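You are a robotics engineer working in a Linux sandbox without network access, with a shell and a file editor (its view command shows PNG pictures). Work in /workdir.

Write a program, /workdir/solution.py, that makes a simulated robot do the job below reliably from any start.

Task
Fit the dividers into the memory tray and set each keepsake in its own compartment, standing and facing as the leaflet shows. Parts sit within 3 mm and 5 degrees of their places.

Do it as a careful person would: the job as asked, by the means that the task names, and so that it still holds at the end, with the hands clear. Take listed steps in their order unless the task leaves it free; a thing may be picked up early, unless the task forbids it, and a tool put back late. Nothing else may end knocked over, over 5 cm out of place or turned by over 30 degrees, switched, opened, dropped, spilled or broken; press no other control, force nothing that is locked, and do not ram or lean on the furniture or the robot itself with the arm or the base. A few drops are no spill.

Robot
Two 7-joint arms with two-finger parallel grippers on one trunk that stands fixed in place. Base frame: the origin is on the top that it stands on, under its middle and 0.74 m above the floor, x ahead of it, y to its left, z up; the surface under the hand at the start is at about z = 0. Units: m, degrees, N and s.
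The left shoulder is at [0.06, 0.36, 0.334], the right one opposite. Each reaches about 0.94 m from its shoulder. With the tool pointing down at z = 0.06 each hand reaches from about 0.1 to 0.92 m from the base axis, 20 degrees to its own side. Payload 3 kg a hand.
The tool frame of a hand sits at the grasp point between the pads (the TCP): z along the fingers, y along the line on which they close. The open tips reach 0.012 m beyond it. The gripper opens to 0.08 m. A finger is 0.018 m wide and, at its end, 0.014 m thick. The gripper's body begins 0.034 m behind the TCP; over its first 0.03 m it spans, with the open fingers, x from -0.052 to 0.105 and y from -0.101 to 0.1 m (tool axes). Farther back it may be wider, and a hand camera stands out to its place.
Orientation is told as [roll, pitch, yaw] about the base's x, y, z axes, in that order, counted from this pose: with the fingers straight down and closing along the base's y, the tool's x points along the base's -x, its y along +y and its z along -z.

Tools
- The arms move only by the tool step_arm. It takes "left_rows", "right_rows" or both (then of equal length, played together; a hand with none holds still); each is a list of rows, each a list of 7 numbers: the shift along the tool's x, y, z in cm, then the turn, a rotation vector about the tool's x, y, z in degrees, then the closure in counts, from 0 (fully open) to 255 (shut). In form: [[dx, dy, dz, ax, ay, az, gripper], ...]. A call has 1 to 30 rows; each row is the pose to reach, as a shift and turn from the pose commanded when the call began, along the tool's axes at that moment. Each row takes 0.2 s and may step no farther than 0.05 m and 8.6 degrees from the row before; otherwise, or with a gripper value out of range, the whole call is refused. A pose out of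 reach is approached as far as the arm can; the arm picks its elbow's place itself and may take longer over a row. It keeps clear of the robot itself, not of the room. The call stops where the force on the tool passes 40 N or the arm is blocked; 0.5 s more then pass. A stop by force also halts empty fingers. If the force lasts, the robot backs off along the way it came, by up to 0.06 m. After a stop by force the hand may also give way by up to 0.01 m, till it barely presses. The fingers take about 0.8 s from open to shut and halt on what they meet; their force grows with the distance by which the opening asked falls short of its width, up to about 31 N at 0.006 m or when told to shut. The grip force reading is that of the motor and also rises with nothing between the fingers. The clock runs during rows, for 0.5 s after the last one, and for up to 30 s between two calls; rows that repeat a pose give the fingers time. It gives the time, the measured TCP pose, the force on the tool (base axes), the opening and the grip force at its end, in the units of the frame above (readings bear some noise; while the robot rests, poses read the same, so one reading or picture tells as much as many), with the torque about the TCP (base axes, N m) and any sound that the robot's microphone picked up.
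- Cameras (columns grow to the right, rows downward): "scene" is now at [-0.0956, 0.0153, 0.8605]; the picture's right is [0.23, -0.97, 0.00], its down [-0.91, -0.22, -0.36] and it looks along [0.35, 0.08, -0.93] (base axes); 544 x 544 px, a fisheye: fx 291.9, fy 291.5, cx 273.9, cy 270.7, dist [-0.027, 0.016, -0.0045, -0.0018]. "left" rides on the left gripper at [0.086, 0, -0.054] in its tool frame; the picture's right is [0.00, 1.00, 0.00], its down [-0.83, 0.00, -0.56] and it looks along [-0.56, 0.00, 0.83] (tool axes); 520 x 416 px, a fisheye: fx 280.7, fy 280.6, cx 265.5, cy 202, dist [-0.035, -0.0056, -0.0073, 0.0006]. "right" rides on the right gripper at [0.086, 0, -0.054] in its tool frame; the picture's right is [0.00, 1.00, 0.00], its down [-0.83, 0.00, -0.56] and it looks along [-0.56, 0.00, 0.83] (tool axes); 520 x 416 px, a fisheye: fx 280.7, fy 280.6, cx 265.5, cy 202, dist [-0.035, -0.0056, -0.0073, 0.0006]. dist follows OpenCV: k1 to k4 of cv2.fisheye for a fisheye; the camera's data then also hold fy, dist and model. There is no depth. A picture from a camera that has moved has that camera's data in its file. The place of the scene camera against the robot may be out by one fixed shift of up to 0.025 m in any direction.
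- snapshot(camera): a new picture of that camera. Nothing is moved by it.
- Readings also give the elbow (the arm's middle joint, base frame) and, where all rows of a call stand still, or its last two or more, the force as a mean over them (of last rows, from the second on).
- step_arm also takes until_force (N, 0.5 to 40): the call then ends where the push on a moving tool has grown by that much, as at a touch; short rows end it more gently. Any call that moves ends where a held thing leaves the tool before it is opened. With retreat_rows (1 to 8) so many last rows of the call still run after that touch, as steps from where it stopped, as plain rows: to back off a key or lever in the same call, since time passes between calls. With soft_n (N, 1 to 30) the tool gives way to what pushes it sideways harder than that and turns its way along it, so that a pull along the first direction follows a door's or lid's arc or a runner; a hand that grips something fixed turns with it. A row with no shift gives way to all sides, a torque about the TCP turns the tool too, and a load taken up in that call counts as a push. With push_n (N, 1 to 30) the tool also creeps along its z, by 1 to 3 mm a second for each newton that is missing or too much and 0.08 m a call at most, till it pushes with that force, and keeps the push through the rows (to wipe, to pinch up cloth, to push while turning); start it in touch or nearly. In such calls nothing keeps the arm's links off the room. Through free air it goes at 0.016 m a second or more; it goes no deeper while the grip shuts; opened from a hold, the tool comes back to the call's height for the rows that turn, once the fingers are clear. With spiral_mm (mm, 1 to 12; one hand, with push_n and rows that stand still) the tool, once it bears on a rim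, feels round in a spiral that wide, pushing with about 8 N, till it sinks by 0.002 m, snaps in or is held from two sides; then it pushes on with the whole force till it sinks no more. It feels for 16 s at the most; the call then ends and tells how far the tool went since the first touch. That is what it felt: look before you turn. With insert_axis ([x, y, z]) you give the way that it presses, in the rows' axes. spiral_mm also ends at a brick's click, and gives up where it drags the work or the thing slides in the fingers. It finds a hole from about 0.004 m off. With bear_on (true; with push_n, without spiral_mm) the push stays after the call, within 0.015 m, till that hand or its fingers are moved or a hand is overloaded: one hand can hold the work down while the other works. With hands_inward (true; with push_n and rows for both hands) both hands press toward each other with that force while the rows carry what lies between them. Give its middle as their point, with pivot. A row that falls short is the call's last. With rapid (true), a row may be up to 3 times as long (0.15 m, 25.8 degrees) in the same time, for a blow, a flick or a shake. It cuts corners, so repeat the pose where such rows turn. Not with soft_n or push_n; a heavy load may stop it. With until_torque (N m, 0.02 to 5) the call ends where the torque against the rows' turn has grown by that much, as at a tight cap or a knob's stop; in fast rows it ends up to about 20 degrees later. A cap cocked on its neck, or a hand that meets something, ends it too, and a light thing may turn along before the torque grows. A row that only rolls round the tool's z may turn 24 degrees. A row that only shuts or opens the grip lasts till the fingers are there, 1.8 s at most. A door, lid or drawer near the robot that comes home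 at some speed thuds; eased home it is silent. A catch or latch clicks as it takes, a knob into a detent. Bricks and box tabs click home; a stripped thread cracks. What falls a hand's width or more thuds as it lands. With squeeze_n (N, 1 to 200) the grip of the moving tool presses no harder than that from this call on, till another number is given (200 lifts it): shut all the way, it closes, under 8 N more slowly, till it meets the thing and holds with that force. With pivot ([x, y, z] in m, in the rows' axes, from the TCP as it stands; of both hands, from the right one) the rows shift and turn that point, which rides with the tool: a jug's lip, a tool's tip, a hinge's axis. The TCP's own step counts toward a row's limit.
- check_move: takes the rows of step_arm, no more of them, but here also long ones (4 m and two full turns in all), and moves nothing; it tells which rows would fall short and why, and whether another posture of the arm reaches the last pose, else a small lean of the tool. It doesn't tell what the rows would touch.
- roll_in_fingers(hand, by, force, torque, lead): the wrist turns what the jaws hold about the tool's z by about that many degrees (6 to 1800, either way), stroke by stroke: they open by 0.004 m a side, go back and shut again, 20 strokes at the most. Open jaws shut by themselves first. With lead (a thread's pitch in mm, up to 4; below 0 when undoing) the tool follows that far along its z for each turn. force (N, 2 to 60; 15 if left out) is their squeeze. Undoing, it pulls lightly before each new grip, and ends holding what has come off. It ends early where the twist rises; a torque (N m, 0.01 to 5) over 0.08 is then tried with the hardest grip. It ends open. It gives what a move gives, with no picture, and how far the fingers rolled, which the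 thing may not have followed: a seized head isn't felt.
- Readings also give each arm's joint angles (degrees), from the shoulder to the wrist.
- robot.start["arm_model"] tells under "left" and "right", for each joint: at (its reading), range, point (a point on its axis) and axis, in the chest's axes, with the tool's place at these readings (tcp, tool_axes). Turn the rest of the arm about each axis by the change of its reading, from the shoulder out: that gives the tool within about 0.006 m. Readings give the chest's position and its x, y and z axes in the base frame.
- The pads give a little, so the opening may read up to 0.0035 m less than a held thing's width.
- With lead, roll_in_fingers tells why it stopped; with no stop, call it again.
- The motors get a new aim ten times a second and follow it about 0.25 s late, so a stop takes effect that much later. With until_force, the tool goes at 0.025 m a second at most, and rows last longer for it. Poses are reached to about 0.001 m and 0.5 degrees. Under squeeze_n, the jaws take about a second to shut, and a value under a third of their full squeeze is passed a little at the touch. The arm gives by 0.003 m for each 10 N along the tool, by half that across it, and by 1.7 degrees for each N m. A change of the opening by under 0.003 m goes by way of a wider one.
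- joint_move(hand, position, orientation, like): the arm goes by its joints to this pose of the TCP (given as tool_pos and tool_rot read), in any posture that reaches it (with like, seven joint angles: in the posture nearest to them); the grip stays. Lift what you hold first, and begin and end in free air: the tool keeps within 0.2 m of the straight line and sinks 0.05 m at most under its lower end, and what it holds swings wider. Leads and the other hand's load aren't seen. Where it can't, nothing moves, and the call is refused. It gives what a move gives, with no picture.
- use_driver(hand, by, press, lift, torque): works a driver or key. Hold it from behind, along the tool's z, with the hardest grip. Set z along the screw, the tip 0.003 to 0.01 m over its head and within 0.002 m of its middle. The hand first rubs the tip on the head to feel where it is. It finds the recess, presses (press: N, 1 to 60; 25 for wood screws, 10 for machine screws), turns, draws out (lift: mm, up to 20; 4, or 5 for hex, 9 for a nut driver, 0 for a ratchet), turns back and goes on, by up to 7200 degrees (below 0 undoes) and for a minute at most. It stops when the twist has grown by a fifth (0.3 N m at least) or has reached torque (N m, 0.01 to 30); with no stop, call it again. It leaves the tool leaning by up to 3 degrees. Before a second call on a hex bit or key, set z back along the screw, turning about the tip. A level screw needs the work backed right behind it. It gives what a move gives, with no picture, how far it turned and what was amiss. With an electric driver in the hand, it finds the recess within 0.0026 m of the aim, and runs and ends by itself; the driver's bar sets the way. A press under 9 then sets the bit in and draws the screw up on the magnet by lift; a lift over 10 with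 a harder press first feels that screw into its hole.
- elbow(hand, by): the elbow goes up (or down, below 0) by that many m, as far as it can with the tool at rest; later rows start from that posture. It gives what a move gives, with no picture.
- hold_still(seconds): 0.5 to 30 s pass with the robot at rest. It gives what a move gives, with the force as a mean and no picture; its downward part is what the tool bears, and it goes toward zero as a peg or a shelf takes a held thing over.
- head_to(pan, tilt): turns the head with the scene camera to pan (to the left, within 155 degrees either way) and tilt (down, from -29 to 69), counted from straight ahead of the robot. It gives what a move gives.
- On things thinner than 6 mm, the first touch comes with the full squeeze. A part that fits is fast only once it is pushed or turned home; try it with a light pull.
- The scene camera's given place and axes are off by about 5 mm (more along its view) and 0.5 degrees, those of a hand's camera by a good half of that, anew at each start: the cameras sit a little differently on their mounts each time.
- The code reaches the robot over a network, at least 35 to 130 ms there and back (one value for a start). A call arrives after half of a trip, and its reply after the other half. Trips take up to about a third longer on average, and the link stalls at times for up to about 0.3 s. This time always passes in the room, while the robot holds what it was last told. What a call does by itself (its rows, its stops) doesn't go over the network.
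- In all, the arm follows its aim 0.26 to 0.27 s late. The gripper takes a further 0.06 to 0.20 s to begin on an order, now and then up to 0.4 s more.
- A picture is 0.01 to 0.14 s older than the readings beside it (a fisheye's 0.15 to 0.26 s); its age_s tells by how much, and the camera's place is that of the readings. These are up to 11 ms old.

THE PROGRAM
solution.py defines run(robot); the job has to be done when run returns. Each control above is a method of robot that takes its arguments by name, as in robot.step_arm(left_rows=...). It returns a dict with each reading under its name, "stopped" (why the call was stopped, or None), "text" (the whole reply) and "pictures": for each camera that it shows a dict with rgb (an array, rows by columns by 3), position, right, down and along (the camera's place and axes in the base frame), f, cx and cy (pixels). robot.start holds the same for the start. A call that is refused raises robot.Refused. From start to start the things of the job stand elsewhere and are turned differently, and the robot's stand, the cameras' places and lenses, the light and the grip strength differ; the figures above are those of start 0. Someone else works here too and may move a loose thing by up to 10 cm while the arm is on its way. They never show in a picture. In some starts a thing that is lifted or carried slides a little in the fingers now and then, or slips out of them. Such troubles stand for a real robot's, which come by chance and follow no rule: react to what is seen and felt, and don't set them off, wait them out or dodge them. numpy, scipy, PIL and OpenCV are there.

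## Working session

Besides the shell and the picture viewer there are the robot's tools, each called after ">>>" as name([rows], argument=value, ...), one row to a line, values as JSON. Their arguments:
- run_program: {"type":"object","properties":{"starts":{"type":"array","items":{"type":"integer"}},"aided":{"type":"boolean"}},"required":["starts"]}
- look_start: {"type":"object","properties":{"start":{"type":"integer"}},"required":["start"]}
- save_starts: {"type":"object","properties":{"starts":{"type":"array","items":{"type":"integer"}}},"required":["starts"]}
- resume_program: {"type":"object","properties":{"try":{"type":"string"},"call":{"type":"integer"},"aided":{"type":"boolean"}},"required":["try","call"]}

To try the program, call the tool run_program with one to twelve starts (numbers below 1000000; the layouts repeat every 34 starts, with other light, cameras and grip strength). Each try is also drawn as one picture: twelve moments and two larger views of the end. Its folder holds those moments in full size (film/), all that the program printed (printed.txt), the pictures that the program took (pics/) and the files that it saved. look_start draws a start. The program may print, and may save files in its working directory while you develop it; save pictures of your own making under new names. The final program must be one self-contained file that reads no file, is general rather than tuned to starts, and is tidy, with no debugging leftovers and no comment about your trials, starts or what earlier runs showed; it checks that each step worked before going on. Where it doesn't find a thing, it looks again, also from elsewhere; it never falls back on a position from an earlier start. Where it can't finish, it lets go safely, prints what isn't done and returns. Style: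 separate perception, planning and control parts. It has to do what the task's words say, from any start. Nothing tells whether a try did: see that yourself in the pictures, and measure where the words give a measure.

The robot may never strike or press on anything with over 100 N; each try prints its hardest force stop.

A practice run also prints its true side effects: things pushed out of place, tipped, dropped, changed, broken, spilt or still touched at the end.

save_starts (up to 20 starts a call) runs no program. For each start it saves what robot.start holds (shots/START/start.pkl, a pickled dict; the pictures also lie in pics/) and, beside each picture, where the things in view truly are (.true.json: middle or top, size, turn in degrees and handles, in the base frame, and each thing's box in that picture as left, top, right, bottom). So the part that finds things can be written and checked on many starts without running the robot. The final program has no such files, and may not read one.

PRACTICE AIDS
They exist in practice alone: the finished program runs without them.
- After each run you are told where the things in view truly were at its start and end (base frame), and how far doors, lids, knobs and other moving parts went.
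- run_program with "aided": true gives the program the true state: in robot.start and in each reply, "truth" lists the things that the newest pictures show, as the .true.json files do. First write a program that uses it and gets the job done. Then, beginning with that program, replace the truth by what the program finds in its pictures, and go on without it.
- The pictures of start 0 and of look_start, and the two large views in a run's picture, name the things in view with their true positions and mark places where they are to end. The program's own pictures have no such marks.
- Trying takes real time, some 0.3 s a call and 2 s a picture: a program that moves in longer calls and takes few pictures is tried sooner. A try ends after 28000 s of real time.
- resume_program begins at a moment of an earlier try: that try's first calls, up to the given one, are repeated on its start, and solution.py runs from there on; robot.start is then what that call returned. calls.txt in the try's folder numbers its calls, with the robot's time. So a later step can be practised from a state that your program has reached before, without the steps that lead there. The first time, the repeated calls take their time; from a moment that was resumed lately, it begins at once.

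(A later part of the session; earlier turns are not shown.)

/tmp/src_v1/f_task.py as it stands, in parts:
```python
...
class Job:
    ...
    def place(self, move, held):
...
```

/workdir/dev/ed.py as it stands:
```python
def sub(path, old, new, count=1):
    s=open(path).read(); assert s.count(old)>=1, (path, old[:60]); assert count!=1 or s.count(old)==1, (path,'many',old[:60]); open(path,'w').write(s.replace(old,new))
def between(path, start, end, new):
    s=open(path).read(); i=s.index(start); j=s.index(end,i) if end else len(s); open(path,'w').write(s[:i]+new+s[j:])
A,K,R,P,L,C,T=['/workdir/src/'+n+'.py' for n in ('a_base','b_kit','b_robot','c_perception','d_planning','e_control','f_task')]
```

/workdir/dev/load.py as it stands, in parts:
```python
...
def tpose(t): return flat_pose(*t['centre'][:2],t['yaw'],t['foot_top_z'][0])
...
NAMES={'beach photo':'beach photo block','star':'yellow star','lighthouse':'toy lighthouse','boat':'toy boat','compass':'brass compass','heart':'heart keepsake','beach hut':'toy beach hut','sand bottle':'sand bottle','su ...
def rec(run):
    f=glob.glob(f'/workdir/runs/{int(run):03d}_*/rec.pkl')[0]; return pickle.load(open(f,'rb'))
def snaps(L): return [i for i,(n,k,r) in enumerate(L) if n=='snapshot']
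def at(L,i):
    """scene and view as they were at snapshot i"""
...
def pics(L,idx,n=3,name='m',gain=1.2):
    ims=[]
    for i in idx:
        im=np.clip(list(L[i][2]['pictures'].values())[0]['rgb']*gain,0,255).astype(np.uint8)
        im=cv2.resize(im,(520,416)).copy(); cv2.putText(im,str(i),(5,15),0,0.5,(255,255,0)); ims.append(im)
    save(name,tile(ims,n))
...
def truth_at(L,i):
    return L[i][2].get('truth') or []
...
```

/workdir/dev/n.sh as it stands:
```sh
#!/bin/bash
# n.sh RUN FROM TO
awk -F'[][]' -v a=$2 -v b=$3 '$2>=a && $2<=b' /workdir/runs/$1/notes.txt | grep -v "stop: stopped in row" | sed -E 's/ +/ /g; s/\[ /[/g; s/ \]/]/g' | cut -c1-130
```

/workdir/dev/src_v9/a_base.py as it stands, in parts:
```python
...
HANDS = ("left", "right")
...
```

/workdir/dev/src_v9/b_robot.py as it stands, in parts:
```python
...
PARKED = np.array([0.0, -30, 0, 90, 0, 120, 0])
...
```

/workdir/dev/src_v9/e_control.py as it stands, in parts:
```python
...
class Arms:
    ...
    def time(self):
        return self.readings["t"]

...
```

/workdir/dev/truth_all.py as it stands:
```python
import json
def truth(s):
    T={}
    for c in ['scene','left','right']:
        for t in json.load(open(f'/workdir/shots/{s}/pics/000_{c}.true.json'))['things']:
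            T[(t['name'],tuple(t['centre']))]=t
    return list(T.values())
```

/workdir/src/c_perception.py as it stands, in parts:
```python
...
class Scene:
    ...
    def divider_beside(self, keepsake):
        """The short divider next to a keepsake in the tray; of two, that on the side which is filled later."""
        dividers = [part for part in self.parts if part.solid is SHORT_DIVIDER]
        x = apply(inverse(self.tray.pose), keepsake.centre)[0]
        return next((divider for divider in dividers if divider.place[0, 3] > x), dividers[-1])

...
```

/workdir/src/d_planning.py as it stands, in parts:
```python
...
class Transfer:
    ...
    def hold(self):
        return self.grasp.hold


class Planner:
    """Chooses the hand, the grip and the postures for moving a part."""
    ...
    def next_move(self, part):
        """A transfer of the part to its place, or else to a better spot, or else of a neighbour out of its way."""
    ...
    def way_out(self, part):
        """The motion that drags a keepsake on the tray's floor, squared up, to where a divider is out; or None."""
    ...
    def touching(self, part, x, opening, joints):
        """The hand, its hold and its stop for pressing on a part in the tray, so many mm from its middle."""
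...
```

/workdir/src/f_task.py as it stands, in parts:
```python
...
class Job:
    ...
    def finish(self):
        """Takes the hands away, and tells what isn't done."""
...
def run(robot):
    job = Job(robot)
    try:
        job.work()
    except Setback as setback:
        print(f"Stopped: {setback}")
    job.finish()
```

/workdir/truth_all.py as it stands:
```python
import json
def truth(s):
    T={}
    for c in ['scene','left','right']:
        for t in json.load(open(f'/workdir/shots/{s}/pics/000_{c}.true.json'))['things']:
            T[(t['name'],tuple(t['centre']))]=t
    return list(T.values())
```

>>> run_program(starts=[318,319,320,321,322,323,324,325], aided=true)

```text
start 318: the program ran to its end; ended at 545 s after 358 calls; force stops 0; side effects: none; picture: runs/036_start318/film.png
truly, at the start (base frame, m): memory tray middle [0.383, 0.209, 0.017], turned -7.0 degrees; long divider middle [0.358, 0.519, 0.018], turned -110.0 degrees; long divider middle [0.398, 0.505, 0.018], turned -110.0 degrees; short divider middle [0.24, 0.561, 0.018], turned -110.0 degrees; short divider middle [0.279, 0.547, 0.018], turned -110.0 degrees; short divider middle [0.319, 0.533, 0.018], turned -110.0 degrees; beach photo block middle [0.443, -0.143, 0.009], turned 171.0 degrees; yellow star middle [0.16, -0.082, 0.008], turned -78.0 degrees; toy lighthouse middle [0.369, 0.008, 0.023], turned 1.0 degrees; toy boat middle [0.271, -0.169, 0.015], turned 160.0 degrees; brass compass middle [0.19, 0.261, 0.008], turned -42.0 degrees; heart keepsake middle [0.206, 0.033, 0.008], turned -34.0 degrees; toy beach hut middle [0.55, -0.004, 0.017], turned 22.0 degrees; sand bottle middle [0.194, 0.113, 0.021], turned 30.0 degrees; sunset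 photo block middle [0.367, -0.083, 0.009], turned 177.0 degrees; toy pail middle [0.042, 0.12, 0.014], turned 69.0 degrees
truly, at the end (base frame, m): memory tray middle [0.381, 0.208, 0.017], turned -7.0 degrees; long divider middle [0.378, 0.177, 0.022], turned 173.0 degrees; long divider middle [0.385, 0.239, 0.022], turned -7.0 degrees; short divider middle [0.32, 0.216, 0.022], turned 83.0 degrees; short divider middle [0.382, 0.208, 0.022], turned -97.0 degrees; short divider middle [0.443, 0.2, 0.022], turned -97.0 degrees; beach photo block middle [0.297, 0.281, 0.018], turned -8.0 degrees; yellow star middle [0.478, 0.2, 0.018], turned -69.0 degrees; toy lighthouse middle [0.369, 0.008, 0.023], turned 1.0 degrees; toy boat middle [0.271, -0.169, 0.015], turned 160.0 degrees; brass compass middle [0.19, 0.261, 0.008], turned -42.0 degrees; heart keepsake middle [0.206, 0.033, 0.008], turned -34.0 degrees; toy beach hut middle [0.55, -0.004, 0.017], turned 22.0 degrees; sand bottle middle [0.194, 0.113, 0.021], turned 30.0 degrees; sunset photo block middle [0.367, -0.083, 0.009], turned 177.0 degrees; toy pail middle [0.042, 0.12, 0.014], turned 69.0 degrees
, limit)
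    ~~~~~~~~^^^^^^^^^^^^^^^^^
  File "solution.py", line 2677, in fit
    hand = self.advance(part)
  File "solution.py", line 2650, in advance
    move = self.planner.next_move(part)
  File "solution.py", line 1775, in next_move
    for neighbour in self.scene.neighbours(part):
                     ~~~~~~~~~~~~~~~~~~~~~^^^^^^
  File "solution.py", line 1140, in neighbours
    return [self.divider_beside(part)] * self.divider_beside(part).fitted
           ~~~~~~~~~~~~~~~~~~~~~~~~~~~~^~~~~~~~~~~~~~~~~~~~~~~~~~~~~~~~~~
TypeError: can't multiply sequence by non-int of type 'numpy.bool'

f.divider_beside(part)] * self.divider_beside(part).fitted
           ~~~~~~~~~~~~~~~~~~~~~~~~~~~~^~~~~~~~~~~~~~~~~~~~~~~~~~~~~~~~~~
TypeError: can't multiply sequence by non-int of type 'numpy.bool'
 | real 322 {'head_to': 0, 'joint_move': 57, 'snapshot': 41, 'step_arm': 132, 'check_move': 2, 'hold_still': 9}

start 319: the program ran to its end; ended at 526 s after 321 calls; force stops 0; side effects: none; picture: runs/036_start319/film.png
truly, at the start (base frame, m): memory tray middle [0.332, 0.168, 0.017], turned -93.0 degrees; long divider middle [0.356, 0.509, 0.018], turned -111.0 degrees; long divider middle [0.395, 0.494, 0.018], turned -111.0 degrees; short divider middle [0.239, 0.555, 0.018], turned -111.0 degrees; short divider middle [0.278, 0.54, 0.018], turned -111.0 degrees; short divider middle [0.317, 0.524, 0.018], turned -111.0 degrees; beach photo block middle [0.459, -0.06, 0.009], turned -147.0 degrees; yellow star middle [0.289, -0.036, 0.008], turned -145.0 degrees; toy lighthouse middle [0.174, -0.01, 0.023], turned -178.0 degrees; toy boat middle [0.188, -0.17, 0.015], turned 98.0 degrees; brass compass middle [0.38, -0.036, 0.008], turned 13.0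 degrees; heart keepsake middle [0.497, 0.266, 0.008], turned 148.0 degrees; toy beach hut middle [0.162, 0.238, 0.017], turned -123.0 degrees; sand bottle middle [0.176, 0.056, 0.021], turned 167.0 degrees; sunset photo block middle [0.397, -0.192, 0.009], turned -156.0 degrees; toy pail middle [0.53, -0.095, 0.014], turned 124.0 degrees
truly, at the end (base frame, m): memory tray middle [0.33, 0.17, 0.017], turned -93.0 degrees; long divider middle [0.299, 0.172, 0.022], turned 88.0 degrees; long divider middle [0.361, 0.169, 0.022], turned -92.0 degrees; short divider middle [0.333, 0.233, 0.022], turned 178.0 degrees; short divider middle [0.331, 0.17, 0.022], turned 178.0 degrees; short divider middle [0.328, 0.109, 0.022], turned 178.0 degrees; beach photo block middle [0.275, 0.269, 0.018], turned -85.0 degrees; yellow star middle [0.289, -0.036, 0.008], turned -145.0 degrees; toy lighthouse middle [0.174, -0.01, 0.023], turned -178.0 degrees; toy boat middle [0.188, -0.17, 0.015], turned 98.0 degrees; brass compass middle [0.38, -0.036, 0.008], turned 13.0 degrees; heart keepsake middle [0.497, 0.266, 0.008], turned 148.0 degrees; toy beach hut middle [0.162, 0.238, 0.017], turned -123.0 degrees; sand bottle middle [0.176, 0.056, 0.021], turned 167.0 degrees; sunset photo block middle [0.397, -0.192, 0.009], turned -156.0 degrees; toy pail middle [0.53, -0.095, 0.014], turned 124.0 degrees
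, limit)
    ~~~~~~~~^^^^^^^^^^^^^^^^^
  File "solution.py", line 2677, in fit
    hand = self.advance(part)
  File "solution.py", line 2650, in advance
    move = self.planner.next_move(part)
  File "solution.py", line 1775, in next_move
    for neighbour in self.scene.neighbours(part):
                     ~~~~~~~~~~~~~~~~~~~~~^^^^^^
  File "solution.py", line 1140, in neighbours
    return [self.divider_beside(part)] * self.divider_beside(part).fitted
           ~~~~~~~~~~~~~~~~~~~~~~~~~~~~^~~~~~~~~~~~~~~~~~~~~~~~~~~~~~~~~~
TypeError: can't multiply sequence by non-int of type 'numpy.bool'

f.divider_beside(part)] * self.divider_beside(part).fitted
           ~~~~~~~~~~~~~~~~~~~~~~~~~~~~^~~~~~~~~~~~~~~~~~~~~~~~~~~~~~~~~~
TypeError: can't multiply sequence by non-int of type 'numpy.bool'
 | real 299 {'head_to': 0, 'joint_move': 58, 'snapshot': 35, 'step_arm': 110, 'check_move': 2, 'hold_still': 11}

start 320: the program ran to its end; ended at 859 s after 582 calls; force stops 0; side effects: none; picture: runs/036_start320/film.png
truly, at the start (base frame, m): memory tray middle [0.395, 0.119, 0.017], turned -170.0 degrees; long divider middle [0.413, 0.46, 0.018], turned -78.0 degrees; long divider middle [0.454, 0.469, 0.018], turned -78.0 degrees; short divider middle [0.29, 0.433, 0.018], turned -78.0 degrees; short divider middle [0.331, 0.442, 0.018], turned -78.0 degrees; short divider middle [0.372, 0.451, 0.018], turned -78.0 degrees; beach photo block middle [0.211, -0.123, 0.009], turned -97.0 degrees; yellow star middle [0.194, 0.056, 0.008], turned -86.0 degrees; toy lighthouse middle [0.4, -0.251, 0.023], turned 121.0 degrees; toy boat middle [0.106, 0.018, 0.015], turned -93.0 degrees; brass compass middle [0.373, -0.191, 0.008], turned -65.0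 degrees; heart keepsake middle [0.063, -0.068, 0.008], turned -159.0 degrees; toy beach hut middle [0.504, -0.139, 0.017], turned 5.0 degrees; sand bottle middle [0.296, -0.07, 0.021], turned -176.0 degrees; sunset photo block middle [0.432, -0.05, 0.009], turned 127.0 degrees; toy pail middle [0.444, -0.347, 0.014], turned 129.0 degrees
truly, at the end (base frame, m): memory tray middle [0.396, 0.123, 0.017], turned -169.0 degrees; long divider middle [0.402, 0.092, 0.022], turned -169.0 degrees; long divider middle [0.391, 0.153, 0.022], turned -169.0 degrees; short divider middle [0.458, 0.134, 0.022], turned -79.0 degrees; short divider middle [0.396, 0.122, 0.022], turned -79.0 degrees; short divider middle [0.336, 0.111, 0.022], turned -79.0 degrees; beach photo block middle [0.5, 0.079, 0.018], turned -169.0 degrees; yellow star middle [0.379, 0.055, 0.018], turned -97.0 degrees; toy lighthouse middle [0.317, 0.044, 0.033], turned 87.0 degrees; toy boat middle [0.487, 0.14, 0.025], turned 11.0 degrees; brass compass middle [0.427, 0.129, 0.018], turned -79.0 degrees; heart keepsake middle [0.278, 0.162, 0.018], turned -129.0 degrees; toy beach hut middle [0.504, -0.139, 0.017], turned 5.0 degrees; sand bottle middle [0.296, -0.07, 0.021], turned -176.0 degrees; sunset photo block middle [0.432, -0.05, 0.009], turned 127.0 degrees; divider holder middle [0.371, 0.451, 0.008], turned -77.0 degrees
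, limit)
    ~~~~~~~~^^^^^^^^^^^^^^^^^
  File "solution.py", line 2677, in fit
    hand = self.advance(part)
  File "solution.py", line 2650, in advance
    move = self.planner.next_move(part)
  File "solution.py", line 1775, in next_move
    for neighbour in self.scene.neighbours(part):
                     ~~~~~~~~~~~~~~~~~~~~~^^^^^^
  File "solution.py", line 1140, in neighbours
    return [self.divider_beside(part)] * self.divider_beside(part).fitted
           ~~~~~~~~~~~~~~~~~~~~~~~~~~~~^~~~~~~~~~~~~~~~~~~~~~~~~~~~~~~~~~
TypeError: can't multiply sequence by non-int of type 'numpy.bool'

f.divider_beside(part)] * self.divider_beside(part).fitted
           ~~~~~~~~~~~~~~~~~~~~~~~~~~~~^~~~~~~~~~~~~~~~~~~~~~~~~~~~~~~~~~
TypeError: can't multiply sequence by non-int of type 'numpy.bool'
 | real 478 {'head_to': 0, 'joint_move': 82, 'snapshot': 76, 'step_arm': 187, 'check_move': 4, 'hold_still': 13}

start 321: the program ran to its end; ended at 613 s after 377 calls; force stops 0; side effects: none; picture: runs/036_start321/film.png
truly, at the start (base frame, m): memory tray middle [0.354, 0.216, 0.017], turned -90.0 degrees; long divider middle [0.315, 0.524, 0.018], turned -121.0 degrees; long divider middle [0.351, 0.502, 0.018], turned -121.0 degrees; short divider middle [0.207, 0.588, 0.018], turned -121.0 degrees; short divider middle [0.243, 0.566, 0.018], turned -121.0 degrees; short divider middle [0.279, 0.545, 0.018], turned -121.0 degrees; beach photo block middle [0.225, -0.086, 0.009], turned -34.0 degrees; yellow star middle [0.104, 0.021, 0.008], turned -141.0 degrees; toy lighthouse middle [0.507, 0.065, 0.023], turned 106.0 degrees; toy boat middle [0.087, 0.092, 0.015], turned -65.0 degrees; brass compass middle [0.326, -0.013, 0.008], turned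 -48.0 degrees; heart keepsake middle [0.28, -0.165, 0.008], turned 61.0 degrees; toy beach hut middle [0.395, -0.059, 0.017], turned 126.0 degrees; sand bottle middle [0.205, 0.059, 0.021], turned -136.0 degrees; sunset photo block middle [0.417, -0.174, 0.009], turned -81.0 degrees; toy pail middle [0.581, 0.044, 0.014], turned -136.0 degrees
truly, at the end (base frame, m): memory tray middle [0.357, 0.218, 0.017], turned -90.0 degrees; long divider middle [0.326, 0.218, 0.022], turned 90.0 degrees; long divider middle [0.388, 0.218, 0.022], turned -90.0 degrees; short divider middle [0.357, 0.28, 0.022], turned -180.0 degrees; short divider middle [0.357, 0.218, 0.022], turned -180.0 degrees; short divider middle [0.357, 0.156, 0.022], turned -180.0 degrees; beach photo block middle [0.418, 0.312, 0.018], turned -90.0 degrees; yellow star middle [0.353, 0.19, 0.018], turned -177.0 degrees; toy lighthouse middle [0.507, 0.065, 0.023], turned 106.0 degrees; toy boat middle [0.087, 0.092, 0.015], turned -65.0 degrees; brass compass middle [0.326, -0.013, 0.008], turned -48.0 degrees; heart keepsake middle [0.28, -0.165, 0.008], turned 61.0 degrees; toy beach hut middle [0.395, -0.059, 0.017], turned 126.0 degrees; sand bottle middle [0.205, 0.059, 0.021], turned -136.0 degrees; sunset photo block middle [0.417, -0.174, 0.009], turned -81.0 degrees; toy pail middle [0.581, 0.044, 0.014], turned -136.0 degrees
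, limit)
    ~~~~~~~~^^^^^^^^^^^^^^^^^
  File "solution.py", line 2677, in fit
    hand = self.advance(part)
  File "solution.py", line 2650, in advance
    move = self.planner.next_move(part)
  File "solution.py", line 1775, in next_move
    for neighbour in self.scene.neighbours(part):
                     ~~~~~~~~~~~~~~~~~~~~~^^^^^^
  File "solution.py", line 1140, in neighbours
    return [self.divider_beside(part)] * self.divider_beside(part).fitted
           ~~~~~~~~~~~~~~~~~~~~~~~~~~~~^~~~~~~~~~~~~~~~~~~~~~~~~~~~~~~~~~
TypeError: can't multiply sequence by non-int of type 'numpy.bool'

f.divider_beside(part)] * self.divider_beside(part).fitted
           ~~~~~~~~~~~~~~~~~~~~~~~~~~~~^~~~~~~~~~~~~~~~~~~~~~~~~~~~~~~~~~
TypeError: can't multiply sequence by non-int of type 'numpy.bool'
 | real 338 {'head_to': 0, 'joint_move': 63, 'snapshot': 41, 'step_arm': 137, 'check_move': 2, 'hold_still': 12}

start 322: the program ran to its end; ended at 638 s after 384 calls; force stops 0; side effects: none; picture: runs/036_start322/film.png
truly, at the start (base frame, m): memory tray middle [0.286, -0.24, 0.017], turned -90.0 degrees; long divider middle [0.231, 0.073, 0.018], turned -71.0 degrees; long divider middle [0.27, 0.086, 0.018], turned -71.0 degrees; short divider middle [0.111, 0.032, 0.018], turned -71.0 degrees; short divider middle [0.151, 0.046, 0.018], turned -71.0 degrees; short divider middle [0.191, 0.059, 0.018], turned -71.0 degrees; beach photo block middle [0.324, -0.656, 0.009], turned -72.0 degrees; yellow star middle [0.183, -0.517, 0.008], turned 72.0 degrees; toy lighthouse middle [0.359, -0.056, 0.023], turned 65.0 degrees; brass compass middle [0.14, -0.444, 0.008], turned 92.0 degrees; heart keepsake middle [0.107, -0.556, 0.008], turned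 101.0 degrees; toy beach hut middle [0.118, -0.184, 0.017], turned 113.0 degrees; sand bottle middle [0.226, -0.612, 0.021], turned -61.0 degrees; sunset photo block middle [0.432, -0.388, 0.009], turned -1.0 degrees; toy pail middle [0.362, -0.485, 0.014], turned -112.0 degrees; tray leaflet middle [0.578, -0.238, 0.133], turned -91.0 degrees
truly, at the end (base frame, m): memory tray middle [0.295, -0.212, 0.017], turned -90.0 degrees; long divider middle [0.265, -0.212, 0.022], turned -90.0 degrees; long divider middle [0.327, -0.212, 0.022], turned -90.0 degrees; short divider middle [0.296, -0.15, 0.022], turned 180.0 degrees; short divider middle [0.295, -0.212, 0.022], turned 180.0 degrees; short divider middle [0.295, -0.274, 0.022], turned 0.0 degrees; beach photo block middle [0.357, -0.119, 0.018], turned -91.0 degrees; yellow star middle [0.233, -0.306, 0.018], turned 123.0 degrees; toy lighthouse middle [0.359, -0.056, 0.023], turned 65.0 degrees; toy boat middle [0.032, -0.625, 0.015], turned -62.0 degrees; brass compass middle [0.14, -0.444, 0.008], turned 92.0 degrees; heart keepsake middle [0.107, -0.556, 0.008], turned 101.0 degrees; toy beach hut middle [0.118, -0.184, 0.017], turned 113.0 degrees; sand bottle middle [0.226, -0.612, 0.021], turned -61.0 degrees; sunset photo block middle [0.432, -0.388, 0.009], turned -1.0 degrees; toy pail middle [0.362, -0.485, 0.014], turned -112.0 degrees
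, limit)
    ~~~~~~~~^^^^^^^^^^^^^^^^^
  File "solution.py", line 2677, in fit
    hand = self.advance(part)
  File "solution.py", line 2650, in advance
    move = self.planner.next_move(part)
  File "solution.py", line 1775, in next_move
    for neighbour in self.scene.neighbours(part):
                     ~~~~~~~~~~~~~~~~~~~~~^^^^^^
  File "solution.py", line 1140, in neighbours
    return [self.divider_beside(part)] * self.divider_beside(part).fitted
           ~~~~~~~~~~~~~~~~~~~~~~~~~~~~^~~~~~~~~~~~~~~~~~~~~~~~~~~~~~~~~~
TypeError: can't multiply sequence by non-int of type 'numpy.bool'

f.divider_beside(part)] * self.divider_beside(part).fitted
           ~~~~~~~~~~~~~~~~~~~~~~~~~~~~^~~~~~~~~~~~~~~~~~~~~~~~~~~~~~~~~~
TypeError: can't multiply sequence by non-int of type 'numpy.bool'
 | real 349 {'head_to': 0, 'joint_move': 78, 'snapshot': 43, 'step_arm': 131, 'check_move': 2, 'hold_still': 11}

start 323: the program ran to its end; ended at 517 s after 330 calls; force stops 0; side effects: none; picture: runs/036_start323/film.png
truly, at the start (base frame, m): memory tray middle [0.337, 0.156, 0.017], turned -87.0 degrees; long divider middle [0.467, 0.48, 0.018], turned -84.0 degrees; long divider middle [0.509, 0.485, 0.018], turned -84.0 degrees; short divider middle [0.342, 0.467, 0.018], turned -84.0 degrees; short divider middle [0.384, 0.471, 0.018], turned -84.0 degrees; short divider middle [0.425, 0.476, 0.018], turned -84.0 degrees; beach photo block middle [0.343, -0.104, 0.009], turned 13.0 degrees; yellow star middle [0.332, -0.178, 0.008], turned 41.0 degrees; toy lighthouse middle [0.464, -0.181, 0.023], turned -129.0 degrees; toy boat middle [0.178, -0.114, 0.015], turned -84.0 degrees; brass compass middle [0.507, 0.165, 0.008], turned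 -99.0 degrees; heart keepsake middle [0.315, -0.038, 0.008], turned 118.0 degrees; toy beach hut middle [0.261, -0.179, 0.017], turned 16.0 degrees; sand bottle middle [0.343, -0.248, 0.021], turned -24.0 degrees; sunset photo block middle [0.53, 0.082, 0.009], turned -55.0 degrees; toy pail middle [0.129, -0.053, 0.014], turned 101.0 degrees
truly, at the end (base frame, m): memory tray middle [0.335, 0.157, 0.017], turned -87.0 degrees; long divider middle [0.366, 0.158, 0.022], turned -87.0 degrees; long divider middle [0.305, 0.156, 0.022], turned 93.0 degrees; short divider middle [0.333, 0.219, 0.022], turned 3.0 degrees; short divider middle [0.336, 0.157, 0.022], turned -177.0 degrees; short divider middle [0.339, 0.095, 0.022], turned -177.0 degrees; beach photo block middle [0.391, 0.192, 0.018], turned -73.0 degrees; yellow star middle [0.332, -0.178, 0.008], turned 41.0 degrees; toy lighthouse middle [0.464, -0.181, 0.023], turned -129.0 degrees; toy boat middle [0.178, -0.114, 0.015], turned -84.0 degrees; brass compass middle [0.507, 0.165, 0.008], turned -99.0 degrees; heart keepsake middle [0.315, -0.038, 0.008], turned 118.0 degrees; toy beach hut middle [0.261, -0.179, 0.017], turned 16.0 degrees; sand bottle middle [0.343, -0.248, 0.021], turned -24.0 degrees; sunset photo block middle [0.53, 0.082, 0.009], turned -55.0 degrees; toy pail middle [0.129, -0.053, 0.014], turned 101.0 degrees
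, limit)
    ~~~~~~~~^^^^^^^^^^^^^^^^^
  File "solution.py", line 2677, in fit
    hand = self.advance(part)
  File "solution.py", line 2650, in advance
    move = self.planner.next_move(part)
  File "solution.py", line 1775, in next_move
    for neighbour in self.scene.neighbours(part):
                     ~~~~~~~~~~~~~~~~~~~~~^^^^^^
  File "solution.py", line 1140, in neighbours
    return [self.divider_beside(part)] * self.divider_beside(part).fitted
           ~~~~~~~~~~~~~~~~~~~~~~~~~~~~^~~~~~~~~~~~~~~~~~~~~~~~~~~~~~~~~~
TypeError: can't multiply sequence by non-int of type 'numpy.bool'

f.divider_beside(part)] * self.divider_beside(part).fitted
           ~~~~~~~~~~~~~~~~~~~~~~~~~~~~^~~~~~~~~~~~~~~~~~~~~~~~~~~~~~~~~~
TypeError: can't multiply sequence by non-int of type 'numpy.bool'
 | real 301 {'head_to': 0, 'joint_move': 55, 'snapshot': 34, 'step_arm': 118, 'check_move': 2, 'hold_still': 11}

start 324: the program ran to its end; ended at 692 s after 458 calls; force stops 0; side effects: none; picture: runs/036_start324/film.png
truly, at the start (base frame, m): memory tray middle [0.331, 0.011, 0.017], turned -91.0 degrees; long divider middle [0.352, 0.362, 0.018], turned -57.0 degrees; long divider middle [0.388, 0.384, 0.018], turned -57.0 degrees; short divider middle [0.247, 0.293, 0.018], turned -57.0 degrees; short divider middle [0.282, 0.316, 0.018], turned -57.0 degrees; short divider middle [0.317, 0.339, 0.018], turned -57.0 degrees; beach photo block middle [0.236, -0.382, 0.009], turned -42.0 degrees; yellow star middle [0.511, 0.053, 0.008], turned -109.0 degrees; toy lighthouse middle [0.477, -0.188, 0.023], turned -168.0 degrees; toy boat middle [0.173, -0.147, 0.015], turned -73.0 degrees; brass compass middle [0.55, -0.304, 0.008], turned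 171.0 degrees; heart keepsake middle [0.262, -0.188, 0.008], turned -169.0 degrees; toy beach hut middle [0.18, 0.082, 0.017], turned 119.0 degrees; sand bottle middle [0.495, -0.064, 0.021], turned 111.0 degrees; sunset photo block middle [0.301, -0.347, 0.009], turned -3.0 degrees; toy pail middle [0.361, -0.374, 0.014], turned 53.0 degrees
truly, at the end (base frame, m): memory tray middle [0.33, 0.011, 0.017], turned -91.0 degrees; long divider middle [0.361, 0.01, 0.022], turned -91.0 degrees; long divider middle [0.299, 0.011, 0.022], turned -91.0 degrees; short divider middle [0.331, 0.073, 0.022], turned -2.0 degrees; short divider middle [0.33, 0.011, 0.022], turned -1.0 degrees; short divider middle [0.329, -0.052, 0.022], turned -1.0 degrees; beach photo block middle [0.393, 0.103, 0.018], turned -91.0 degrees; yellow star middle [0.393, -0.023, 0.018], turned -91.0 degrees; toy lighthouse middle [0.389, -0.085, 0.033], turned -148.0 degrees; toy boat middle [0.332, 0.104, 0.025], turned -90.0 degrees; brass compass middle [0.333, -0.085, 0.018], turned -174.0 degrees; heart keepsake middle [0.262, -0.188, 0.008], turned -169.0 degrees; toy beach hut middle [0.18, 0.082, 0.017], turned 119.0 degrees; sand bottle middle [0.495, -0.064, 0.021], turned 111.0 degrees; sunset photo block middle [0.301, -0.347, 0.009], turned -3.0 degrees; toy pail middle [0.361, -0.374, 0.014], turned 53.0 degrees
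, limit)
    ~~~~~~~~^^^^^^^^^^^^^^^^^
  File "solution.py", line 2677, in fit
    hand = self.advance(part)
  File "solution.py", line 2650, in advance
    move = self.planner.next_move(part)
  File "solution.py", line 1775, in next_move
    for neighbour in self.scene.neighbours(part):
                     ~~~~~~~~~~~~~~~~~~~~~^^^^^^
  File "solution.py", line 1140, in neighbours
    return [self.divider_beside(part)] * self.divider_beside(part).fitted
           ~~~~~~~~~~~~~~~~~~~~~~~~~~~~^~~~~~~~~~~~~~~~~~~~~~~~~~~~~~~~~~
TypeError: can't multiply sequence by non-int of type 'numpy.bool'

f.divider_beside(part)] * self.divider_beside(part).fitted
           ~~~~~~~~~~~~~~~~~~~~~~~~~~~~^~~~~~~~~~~~~~~~~~~~~~~~~~~~~~~~~~
TypeError: can't multiply sequence by non-int of type 'numpy.bool'
 | real 405 {'head_to': 0, 'joint_move': 63, 'snapshot': 65, 'step_arm': 157, 'check_move': 3, 'hold_still': 11}

start 325: the program ran to its end; ended at 2212 s after 1395 calls; force stops 0; side effects: none; picture: runs/036_start325/film.png
truly, at the start (base frame, m): memory tray middle [0.319, 0.223, 0.017], turned -91.0 degrees; long divider middle [0.303, 0.539, 0.018], turned -101.0 degrees; long divider middle [0.344, 0.53, 0.018], turned -101.0 degrees; short divider middle [0.262, 0.547, 0.018], turned -101.0 degrees; beach photo block middle [0.067, -0.116, 0.009], turned 131.0 degrees; yellow star middle [0.049, 0.118, 0.008], turned -29.0 degrees; toy lighthouse middle [0.343, 0.017, 0.023], turned -75.0 degrees; toy boat middle [0.295, -0.116, 0.015], turned -60.0 degrees; brass compass middle [0.414, 0.011, 0.008], turned 11.0 degrees; heart keepsake middle [0.127, 0.206, 0.008], turned -68.0 degrees; toy beach hut middle [0.328, -0.202, 0.017], turned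 -105.0 degrees; sand bottle middle [0.474, 0.188, 0.021], turned -29.0 degrees; sunset photo block middle [0.156, -0.062, 0.009], turned 112.0 degrees; toy pail middle [0.462, -0.058, 0.014], turned 2.0 degrees; tray leaflet middle [0.638, 0.287, 0.133], turned -97.0 degrees; divider holder middle [0.262, 0.547, 0.008], turned -101.0 degrees
truly, at the end (base frame, m): memory tray middle [0.318, 0.224, 0.017], turned -91.0 degrees; long divider middle [0.287, 0.225, 0.022], turned 89.0 degrees; long divider middle [0.349, 0.224, 0.022], turned -91.0 degrees; short divider middle [0.319, 0.224, 0.022], turned 179.0 degrees; short divider middle [0.32, 0.287, 0.022], turned 179.0 degrees; short divider middle [0.317, 0.162, 0.022], turned 179.0 degrees; beach photo block middle [0.382, 0.316, 0.018], turned -91.0 degrees; yellow star middle [0.381, 0.193, 0.018], turned -19.0 degrees; toy lighthouse middle [0.378, 0.131, 0.033], turned -75.0 degrees; toy boat middle [0.259, 0.449, 0.011], turned 112.0 degrees; brass compass middle [0.264, 0.324, 0.018], turned -7.0 degrees; heart keepsake middle [0.318, 0.193, 0.018], turned -90.0 degrees; toy beach hut middle [0.317, 0.132, 0.026], turned -91.0 degrees; sand bottle middle [0.341, -0.08, 0.021], turned -11.0 degrees; sunset photo block middle [0.26, 0.202, 0.018], turned -96.0 degrees; toy pail middle [0.462, -0.058, 0.014], turned 2.0 degrees
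, limit)
    ~~~~~~~~^^^^^^^^^^^^^^^^^
  File "solution.py", line 2677, in fit
    hand = self.advance(part)
  File "solution.py", line 2650, in advance
    move = self.planner.next_move(part)
  File "solution.py", line 1775, in next_move
    for neighbour in self.scene.neighbours(part):
                     ~~~~~~~~~~~~~~~~~~~~~^^^^^^
  File "solution.py", line 1140, in neighbours
    return [self.divider_beside(part)] * self.divider_beside(part).fitted
           ~~~~~~~~~~~~~~~~~~~~~~~~~~~~^~~~~~~~~~~~~~~~~~~~~~~~~~~~~~~~~~
TypeError: can't multiply sequence by non-int of type 'numpy.bool'

f.divider_beside(part)] * self.divider_beside(part).fitted
           ~~~~~~~~~~~~~~~~~~~~~~~~~~~~^~~~~~~~~~~~~~~~~~~~~~~~~~~~~~~~~~
TypeError: can't multiply sequence by non-int of type 'numpy.bool'
 | real 1367 {'head_to': 0, 'joint_move': 332, 'snapshot': 206, 'step_arm': 342, 'check_move': 9, 'hold_still': 37}
```

```bash
cd /workdir/dev; export OMP_NUM_THREADS=1 OPENBLAS_NUM_THREADS=1; cat > e3.py <<'E'
from ed import *
sub(P,"            return [self.divider_beside(part)] * self.divider_beside(part).fitted\n","            divider = self.divider_beside(part)\n            return [divider] if divider.fitted else []\n")
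sub(T,'''        print(f"Stopped: {setback}")
    job.finish()''','''        print(f"Stopped: {setback}")
    finally:
        job.finish()''')
E
python e3.py; cat > t_dig.py <<'E'
from load import *
for f in sorted(glob.glob('/workdir/runs/036*/rec.pkl'))[int(sys.argv[1])::2]:
    L=pickle.load(open(f,'rb')); i=snaps(L)[-1]; sc,v=at(L,i); pl=Planner(sc); out=[]
    part=[p for p in sc.parts if p.pose is None][-1]
    part.pose=tpose([t for t in truth_at(L,i) if t['name']==NAMES[part.name]][0])
    for k in range(5):
        t=time.time(); m=pl.next_move(part); t=round(time.time()-t)
        if m is None:
            mo=pl.way_out(part); w=pl.touching(part,0,0,{h:PARKED for h in HANDS})
            out.append(f'drag {mo is not None} {w is not None} T{t}')
            if mo is None or w is None: break
            part.pose=mo@part.pose; continue
        out.append(f'{m.part.name} {m.final} c{m.cost:.0f} {(m.hold[:3,3]*1000).round()} T{t}')
        m.part.pose=m.place.frame; m.part.fitted=m.final
        if m.final: break
    for d in sc.parts[2:5]:
        if not d.fitted:
            m=pl.next_move(d); out.append('refit '+(f'c{m.cost:.0f} {(m.hold[:3,3]*1000).round()}' if m else 'NONE'))
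    print(f[14:26],' | '.join(out),flush=True)
E
python t_dig.py 0 & python t_dig.py 1; wait; grep -E "DROP|nudge|locate| (left|right) [0-9-]|: " ../runs/036_start325/notes.txt | grep -v "force on the tool changed" | cut -c1-110 | head -90
```

```text
036_start318 short divider False c4 [-8.  0. 23.] T14 | drag True True T12 | star True c4 [ 0.  2. 19.] T0 | refit c3 [-8.  0. 23.]
036_start319 short divider False c3 [-10.   0.  23.] T16 | drag True True T14 | beach photo True c5 [ 0.  0. 19.] T0 | refit c4 [-8.  0. 23.]
036_start320 heart False c11 [-14.  12.  27.] T17 | heart True c5 [-3.  4. 19.] T0
036_start322 short divider False c3 [-8.  0. 23.] T6 | drag True True T5 | star True c5 [ 0.  2. 19.] T0 | refit c3 [-8.  0. 23.]
036_start321 short divider False c6 [-62.   0.  23.] T14 | drag True True T13 | star True c4 [ 0.  2. 19.] T0 | refit c3 [-8.  0. 23.]
036_start323 short divider False c2 [-8.  0. 23.] T17 | drag True True T16 | beach photo True c4 [ 0.  0. 19.] T0 | refit c2 [-8.  0. 23.]
036_start324 short divider False c6 [-60.   0.  23.] T23 | drag True True T21 | compass True c5 [ 0.  0. 19.] T1 | refit c3 [-8.  0. 23.]
036_start325 short divider False c8 [-62.   0.  23.] T20 | drag True True T18 | sunset photo True c4 [ 0.  0. 19.] T0 | refit c7 [-62.   0.  23.]
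[39] long divider left 7.9 True 4 [ 0.  0. 23.] 0 0 0
[88] long divider left 10.4 True 4 [-98.   0.  23.] 30 30 0
[136] short divider left 8.4 True 4 [-66.   0.  23.] 30 30 0
[187] short divider left 8.6 True 4 [-66.   0.  23.] 30 30 0
[235] short divider left 8.3 True 4 [-64.   0.  23.] 15 15 0
[278] beach photo left 8.4 True 34 [ 0.  0. 19.] 0 0 0
[308] star right 6.4 True 35 [ 0.  2. 19.] 0 0 0
[319] star: it isn't where it was
[330]   locate star [ 52.9 203.8   8.9] -102 tilt 0 c4.0 v1.00 e0.86 s-1.3 3
[330] star right 7.1 True 35 [-2.  2. 19.] 15 15 0
[359] star nudge right 0.5
[363] lighthouse right 1.9 True 22 [ 0.  0. 28.] 0 0 0
[390] boat right 3.9 True 12 [ 0.  0. 28.] 0 0 0
[422] boat right 2.3 True 12 [ 0.  0. 28.] 0 0 0
[457] boat: it can't be made out in its place
[470]   locate boat [397.2 302.1  44.8] -178 tilt 168 c1.4 v0.81 e0.40 s-3.6 4
[481]   locate boat [415.3 254.3   2. ] -101 tilt 101 c-0.0 v0.12 e0.00 s10.8 4
[492]   locate boat [242.6 120.3  16.1] 134 tilt 154 c0.6 v0.97 e0.41 s2.7 4
[505]   locate boat [305.1 337.3  46.8] 72 tilt 149 c1.8 v0.97 e0.29 s-4.2 4
[506]    stop: stopped (right hand): the held thing left the tool; the commanded pose is now the measured one
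[506]    travel: the right arm met something on its way
[506]    view: the right arm met something on its way
[516]   locate boat [257.4 448.5  14.8] 111 tilt 92 c2.9 v0.79 e0.80 s-4.2 3
[516] boat right 23.8 False 37 [-6. -7. 13.] 15 56 49
[524] boat: the arm can't reach there
[525] boat left 24.1 False 41 [ 0. -7. 11.] 30 56 66
[540] boat: the fingers didn't get round it
[561]   locate boat [258.  449.   13.7] 111 tilt 92 c4.5 v1.00 e0.81 s-2.7 4
[561] boat left 24.7 False 16 [  0. -10.  28.] 30 56 66
[572] boat: the fingers didn't get round it
[593]   locate boat [258.  448.9  13.9] 112 tilt 91 c4.5 v1.00 e0.81 s-2.8 4
[593] boat right 25.4 False 37 [-6. -7. 13.] 15 35 58
[601] boat: the arm can't reach there
[602] boat right 24.9 False 37 [-6. -3. 13.] 15 56 48
[607] boat: the arm can't reach there
[608] boat right 25.0 False 37 [-11.  -4.  18.] 15 56 48
[612] boat: the arm can't reach there
[613] boat right 25.8 False 37 [-11.  -8.  18.] 15 35 58
[618] boat: the arm can't reach there
[619] compass right 4.5 True 36 [ 0.  0. 19.] 0 0 0
[624] compass: it lies otherwise than was thought
[625] compass right 4.5 True 36 [ 0.  0. 19.] 0 0 0
[642] DROP compass [-1.5 -1. ]
[647] compass: it slipped out of the fingers
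[660]   locate compass [296.3 128.8  26.7] 98 tilt 112 c0.5 v0.60 e0.56 s1.3 4
[669]   locate compass [285.1 296.   21.9] 77 tilt 170 c1.5 v0.68 e0.56 s1.7 4
[679]   locate compass [285.5 300.2  18.4] 147 tilt 168 c1.5 v0.61 e0.56 s2.5 4
[693]   locate compass [271.7 111.5  60.9] -85 tilt 118 c-0.9 v0.40 e0.45 s-9.3 4
[704]   locate compass [363.  194.8   8. ] -16 tilt 173 c1.6 v0.44 e0.48 s4.1 4
[717]   locate compass [288.5 298.9  23.8] 87 tilt 156 c1.4 v0.65 e0.56 s1.8 4
[727]   locate compass [295.5 223.5  20.4] -179 tilt 168 c0.8 v0.64 e0.52 s1.0 4
[739]   locate compass [232.2 218.5  11.5] -167 tilt 146 c1.2 v0.46 e0.45 s4.3 4
[748]   locate compass [537.8 118.1  53.3] 3 tilt 37 c0.2 v0.75 e0.34 s-0.2 4
[761]   locate compass [162.3 -60.5   6.8] 123 tilt 159 c0.5 v0.28 e0.27 s6.1 4
[780]   locate compass [292.2 332.6  16.5] 119 tilt 129 c1.0 v0.43 e0.37 s4.8 4
[799]   locate compass [392.6 122.9  70.6] 11 tilt 81 c0.3 v0.30 e0.50 s-3.6 4
[808]   locate compass [286.5 299.4  18.6] -123 tilt 172 c1.4 v0.68 e0.55 s1.8 4
[831]   locate compass [252.2 586.7  36.7] -62 tilt 118 c-0.0 v0.25 e0.29 s-5.2 4
[839]    travel: there is no clear way for the left arm
[839]    travel: there is no clear way for the left arm
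[839]    travel: there is no clear way for the left arm
[839]    view: there is no clear way for the left arm
[856]   locate compass [ 254.2 -320.    86.1] 115 tilt 114 c0.4 v0.06 e0.28 s-69.1 3
[866]   locate compass [ 326.9 -205.2    8.9] -159 tilt 77 c-1.6 v0.11 e0.00 s9.1 4
[866]    travel: there is no clear way for the left arm
[879] compass: it is nowhere to be seen
[879] heart right 5.1 True 33 [-3.  4. 19.] 0 0 0
[887] heart: the arm can't reach there
[888] heart right 6.2 True 33 [ 3.  4. 19.] 0 0 0
[916] heart nudge right 0.5
[927] beach hut left 3.8 True 28 [ 0.  0. 38.] 0 0 0
[959] beach hut right 2.4 True 28 [ 0.  0. 38.] 0 0 0
[991] sand bottle right 3.0 True 25 [ 0.  0. 21.] 0 0 0
[1013] sand bottle: it met something on the way down
[1025] sand bottle: it met something on the way down
[1036] sand bottle: it met something on the way down
[1064]   locate sand bottle [340.3 -81.1  21.1] -32 tilt 0 c4.4 v1.00 e0.78 s-0.6 4
[1064] sand bottle right 4.3 True 25 [ 0.  0. 21.] 0 0 0
[1092] sand bottle: it met something on the way down
[1103] sand bottle: it met something on the way down
[1113] sand bottle: it met something on the way down
[1141]   locate sand bottle [340.3 -81.9  21.1] -36 tilt 0 c4.4 v1.00 e0.75 s-0.6 4
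[1141] sand bottle right 4.4 True 25 [ 0.  0. 21.] 0 0 0
[1167] sand bottle: it met something on the way down
[1177] sand bottle: it met something on the way down
[1188] sand bottle: it met something on the way down
[1217]   locate sand bottle [340.5 -80.1  21.1] 150 tilt 0 c4.3 v1.00 e0.79 s-0.6 4
[1217] sand bottle right 4.4 True 25 [ 0.  0. 21.] 0 0 0
[1245] sand bottle: it met something on the way down
[1256] sand bottle: it met something on the way down
```

```bash
cd /workdir; dev/n.sh 036_start325 390 470; cd dev; export OMP_NUM_THREADS=1 OPENBLAS_NUM_THREADS=1; cat c.py | head -20; cat > t_325.py <<'E'
from load import *
L=pickle.load(open('/workdir/runs/036_start325/rec.pkl','rb'))
for i in range(405,462):
    n,k,r=L[i]
    if n=='snapshot': print(i,k['camera'],[(t['centre'],t.get('tilt'),t['yaw'],t['foot_top_z']) for t in truth_at(L,i) if 'boat' in t['name']])
    elif isinstance(r,dict) and n=='step_arm' and 'right_rows' in k: print('   ',i,k['right_rows'][-1][6],r['right_tool_pos'],r['right_tool_rot'],r['right_force'],r['right_grip_width'],r['right_grasp_force'])
pics(L,[i for i in snaps(L) if 425<i<458][:9],3)
E
python t_325.py
```

```text
[390] tray [317.7 224.4] -90.89 0.9
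[390] error lighthouse [-0.8 -0.2 0.] [0. 0. 0.] 0.86 0.86
[390] boat right 3.9 True 12 [0. 0. 28.] 0 0 0
[393] see boat [294.5 -115.3 0.] 119.53 c3.9 v1.00 e0.90
[396] see boat [294.7 -115.4 0.] 119.57 c3.7 v1.00 e0.77
[400] gripped 0.0113 0.012 [0.1 0.4 0.2]
[401] ref [-0.5 -0. 0.] -1.3
[409] tray [318.1 224.2] -90.89 0.85
[409] held [0. -0. 0.1] [0. 0. 0.] 0.68 0.66 0.69 0.66
[412] tray [318.3 224.2] -90.91 0.88
[412] held [0. -0.1 0.] [0. 0. 0.] 0.66 0.69 0.67 0.69
[414] tray [318. 224.7] -90.87 0.87
[414] held [-0.6 -0.1 -0.] [-0. -1.7 0.6] 0.66 0.79
[418] down 0.0 [0.1 0.4 0.]
[422] tray [318.1 224.4] -90.89 0.77
[422] error boat [1. -1.2 0.] [0. 0. 1.8] 0.91 0.91
[422] boat right 2.3 True 12 [0. 0. 28.] 0 0 0
[424] see boat [318.3 316.3 10.] 90.5 c2.4 v0.99 e0.86
[427] see boat [318.3 316.5 10.] 91.02 c2.3 v0.95 e0.79
[431] gripped 0.0116 0.012 [0.2 -0.4 -0.3]
[432] ref [0.2 0. 0.] 0.5
[437] tray [318.1 224.1] -90.94 0.86
[437] held [-0. 0.1 0.1] [-0. -0. -0.1] 0.62 0.57 0.68 0.57
[440] tray [318. 224.5] -90.94 0.92
[440] held [-0.1 0.1 0.1] [0. -0.1 -0.2] 0.65 0.59 0.57 0.59
[442] tray [318.8 225.1] -91.12 0.69
[442] held [-0.1 0.1 0.1] [-0. -0. -0.2] 0.74 0.55 0.67 0.55
[444] down 0.0 [0.2 -0.1 -0.3]
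[448] tray [318.2 224.2] -90.92 0.81
[448] error boat [1.4 -3.3 0.] [0. 0. 0.7] 0.12 0.12
[451] tray [318.4 224.1] -90.91 0.86
[451] error boat [1.2 -6.9 0.] [0. 0. 0.9] 0.07 0.07
[454] tray [317.9 224.1] -90.94 0.76
[454] error boat [2.2 6.4 0.] [0. 0. -5.5] 0.16 0.16
[457] tray [318.3 223.9] -90.9 0.87
[457] error boat [0.2 -8.6 0.] [0. 0. 0.2] 0.15 0.15
[457] boat: it can't be made out in its place
[461] suspects [(377, 285, 4.7), (424, 257, 3.9), (217, 82, 2.7), (149, 25, 2.4)]
[470] locate boat [397.2 302.1 44.8] -178 tilt 168 c1.4 v0.81 e0.40 s-3.6 4
"""python c.py RUN a b hand: the calls"""
from load import *
L=pickle.load(open(f'/workdir/runs/{sys.argv[1]}/rec.pkl','rb')); h=sys.argv[4]
for i in range(int(sys.argv[2]),int(sys.argv[3])):
    n,k,r=L[i]
    if isinstance(r,dict) and h+'_tool_pos' in r: print(i,n,r['t'],np.array(r[h+'_tool_pos'])*1000,r[h+'_tool_rot'],r[h+'_force'],r[h+'_moment'],r[h+'_grip_width'],(r.get('stopped') or '')[:50],[v for q,v in r.items() if 'sound' in q or 'heard' in q])
    else: print(i,n)
    408 255 [0.3195, 0.317, 0.1133] [-0.3, 0.0, 89.4] [0.3, 0.1, -0.5] 0.0113 21.0
409 right [([0.32, 0.317, 0.101], 0, -91.0, [0.085, 0.116])]
    411 255 [0.3193, 0.3163, 0.0707] [-0.2, 0.2, 90.4] [-0.3, 0.2, -1.0] 0.0113 21.0
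412 right [([0.319, 0.316, 0.058], 1, -90.0, [0.043, 0.073])]
    413 255 [0.32, 0.3166, 0.0418] [-0.2, 0.2, 90.4] [0.0, -0.8, 0.5] 0.0113 21.3
414 right [([0.32, 0.316, 0.029], 1, -90.0, [0.014, 0.044])]
    415 255 [0.32, 0.3169, 0.0421] [-0.2, 1.7, 90.9] [0.1, 0.9, 0.2] 0.0113 21.0
    416 255 [0.3184, 0.3165, 0.0417] [-0.2, 1.7, 90.9] [-0.1, 0.4, -0.2] 0.0113 21.0
    417 255 [0.3189, 0.3168, 0.0378] [-0.2, 1.7, 90.9] [1.0, 0.3, 0.8] 0.0113 21.2
    419 204 [0.3189, 0.3169, 0.0377] [-0.2, 1.7, 90.9] [1.1, -0.3, 0.2] 0.0164 0.1
    420 204 [0.3191, 0.3167, 0.0687] [-0.2, 1.6, 90.9] [0.1, -0.1, -0.6] 0.0164 0.1
    421 204 [0.3186, 0.3169, 0.1127] [0.2, -0.1, 89.1] [-0.2, -0.2, 0.7] 0.0164 0.1
422 right [([0.319, 0.316, 0.025], 0, -89.0, [0.01, 0.04])]
    423 191 [0.3185, 0.3169, 0.1129] [0.2, -0.1, 90.9] [0.6, -0.1, 0.3] 0.02 0.0
424 right [([0.319, 0.316, 0.025], 0, -89.0, [0.01, 0.04])]
    426 191 [0.3178, 0.3163, 0.0686] [0.3, 0.1, 90.4] [0.8, -0.1, 0.9] 0.02 0.1
427 right [([0.319, 0.316, 0.025], 0, -89.0, [0.01, 0.04])]
    428 191 [0.3178, 0.3163, 0.0686] [0.3, 0.1, 91.0] [-0.3, 1.0, -0.9] 0.02 0.1
    429 191 [0.3187, 0.3166, 0.0687] [-0.2, 0.1, 91.0] [-0.2, -0.3, 0.1] 0.02 0.0
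    430 191 [0.3187, 0.3164, 0.0382] [-0.2, 0.1, 91.0] [0.0, 0.2, 0.0] 0.02 0.0
    431 255 [0.3187, 0.3163, 0.0383] [-0.2, 0.1, 91.0] [0.0, -0.5, 0.1] 0.0116 20.8
432 right [([0.319, 0.316, 0.025], 1, -89.0, [0.01, 0.04])]
    433 255 [0.3192, 0.3163, 0.0689] [-0.2, 0.1, 91.0] [0.1, -0.3, 0.0] 0.0115 21.3
    434 255 [0.3196, 0.3164, 0.1126] [-0.2, 0.1, 91.0] [0.1, 0.3, -0.4] 0.0115 21.7
    436 255 [0.3197, 0.3173, 0.1129] [0.0, 0.0, 89.1] [-0.5, -0.1, -0.1] 0.0115 21.1
437 right [([0.32, 0.317, 0.1], 1, -91.0, [0.084, 0.115])]
    439 255 [0.3196, 0.3176, 0.0704] [0.0, 0.0, 88.6] [-0.2, -0.4, -0.3] 0.0115 21.1
440 right [([0.32, 0.317, 0.057], 1, -91.0, [0.042, 0.072])]
    441 255 [0.3197, 0.3169, 0.0421] [0.0, 0.0, 88.6] [0.0, 0.1, 0.4] 0.0115 21.8
442 right [([0.32, 0.317, 0.029], 1, -91.0, [0.014, 0.044])]
    443 255 [0.3208, 0.3182, 0.0422] [0.0, 0.0, 88.1] [0.2, -0.8, -0.3] 0.0115 20.8
    444 255 [0.3208, 0.3181, 0.0381] [0.0, 0.0, 88.1] [0.6, 0.2, 2.8] 0.0115 20.8
    445 204 [0.3209, 0.3178, 0.0363] [0.1, 0.0, 88.1] [-0.8, 0.4, -0.1] 0.0215 12.5
    446 204 [0.3209, 0.3175, 0.0674] [0.1, 0.0, 88.1] [0.3, 0.1, -0.8] 0.0215 12.2
    447 204 [0.3196, 0.3168, 0.1133] [0.1, 0.0, 88.9] [1.0, -0.3, -0.8] 0.0215 12.4
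448 right [([0.32, 0.318, 0.103], 0, -91.0, [0.088, 0.118])]
    450 204 [0.3464, 0.3179, 0.0919] [0.2, 20.0, 0.3] [0.5, -0.6, 0.1] 0.0215 12.1
451 right [([0.344, 0.318, 0.082], 20, -180.0, [0.06, 0.103])]
    453 204 [0.3221, 0.3191, 0.0968] [0.0, 0.0, 29.9] [-0.9, -1.2, -0.5] 0.0215 12.3
454 right [([0.323, 0.32, 0.086], 0, -150.0, [0.071, 0.102])]
    456 204 [0.3332, 0.3112, 0.0953] [0.0, 10.0, -29.9] [0.3, 1.2, -0.5] 0.0215 12.4
457 right [([0.332, 0.312, 0.085], 10, 150.0, [0.066, 0.103])]
    458 204 [0.3331, 0.311, 0.0997] [0.0, 10.0, -30.0] [-1.1, -0.7, -0.2] 0.0215 11.9
    460 204 [0.3323, 0.3094, 0.1721] [-0.2, 25.1, -30.0] [-0.7, 0.7, 0.2] 0.0215 12.5
461 right [([0.329, 0.311, 0.162], 25, 150.0, [0.14, 0.185])]
```

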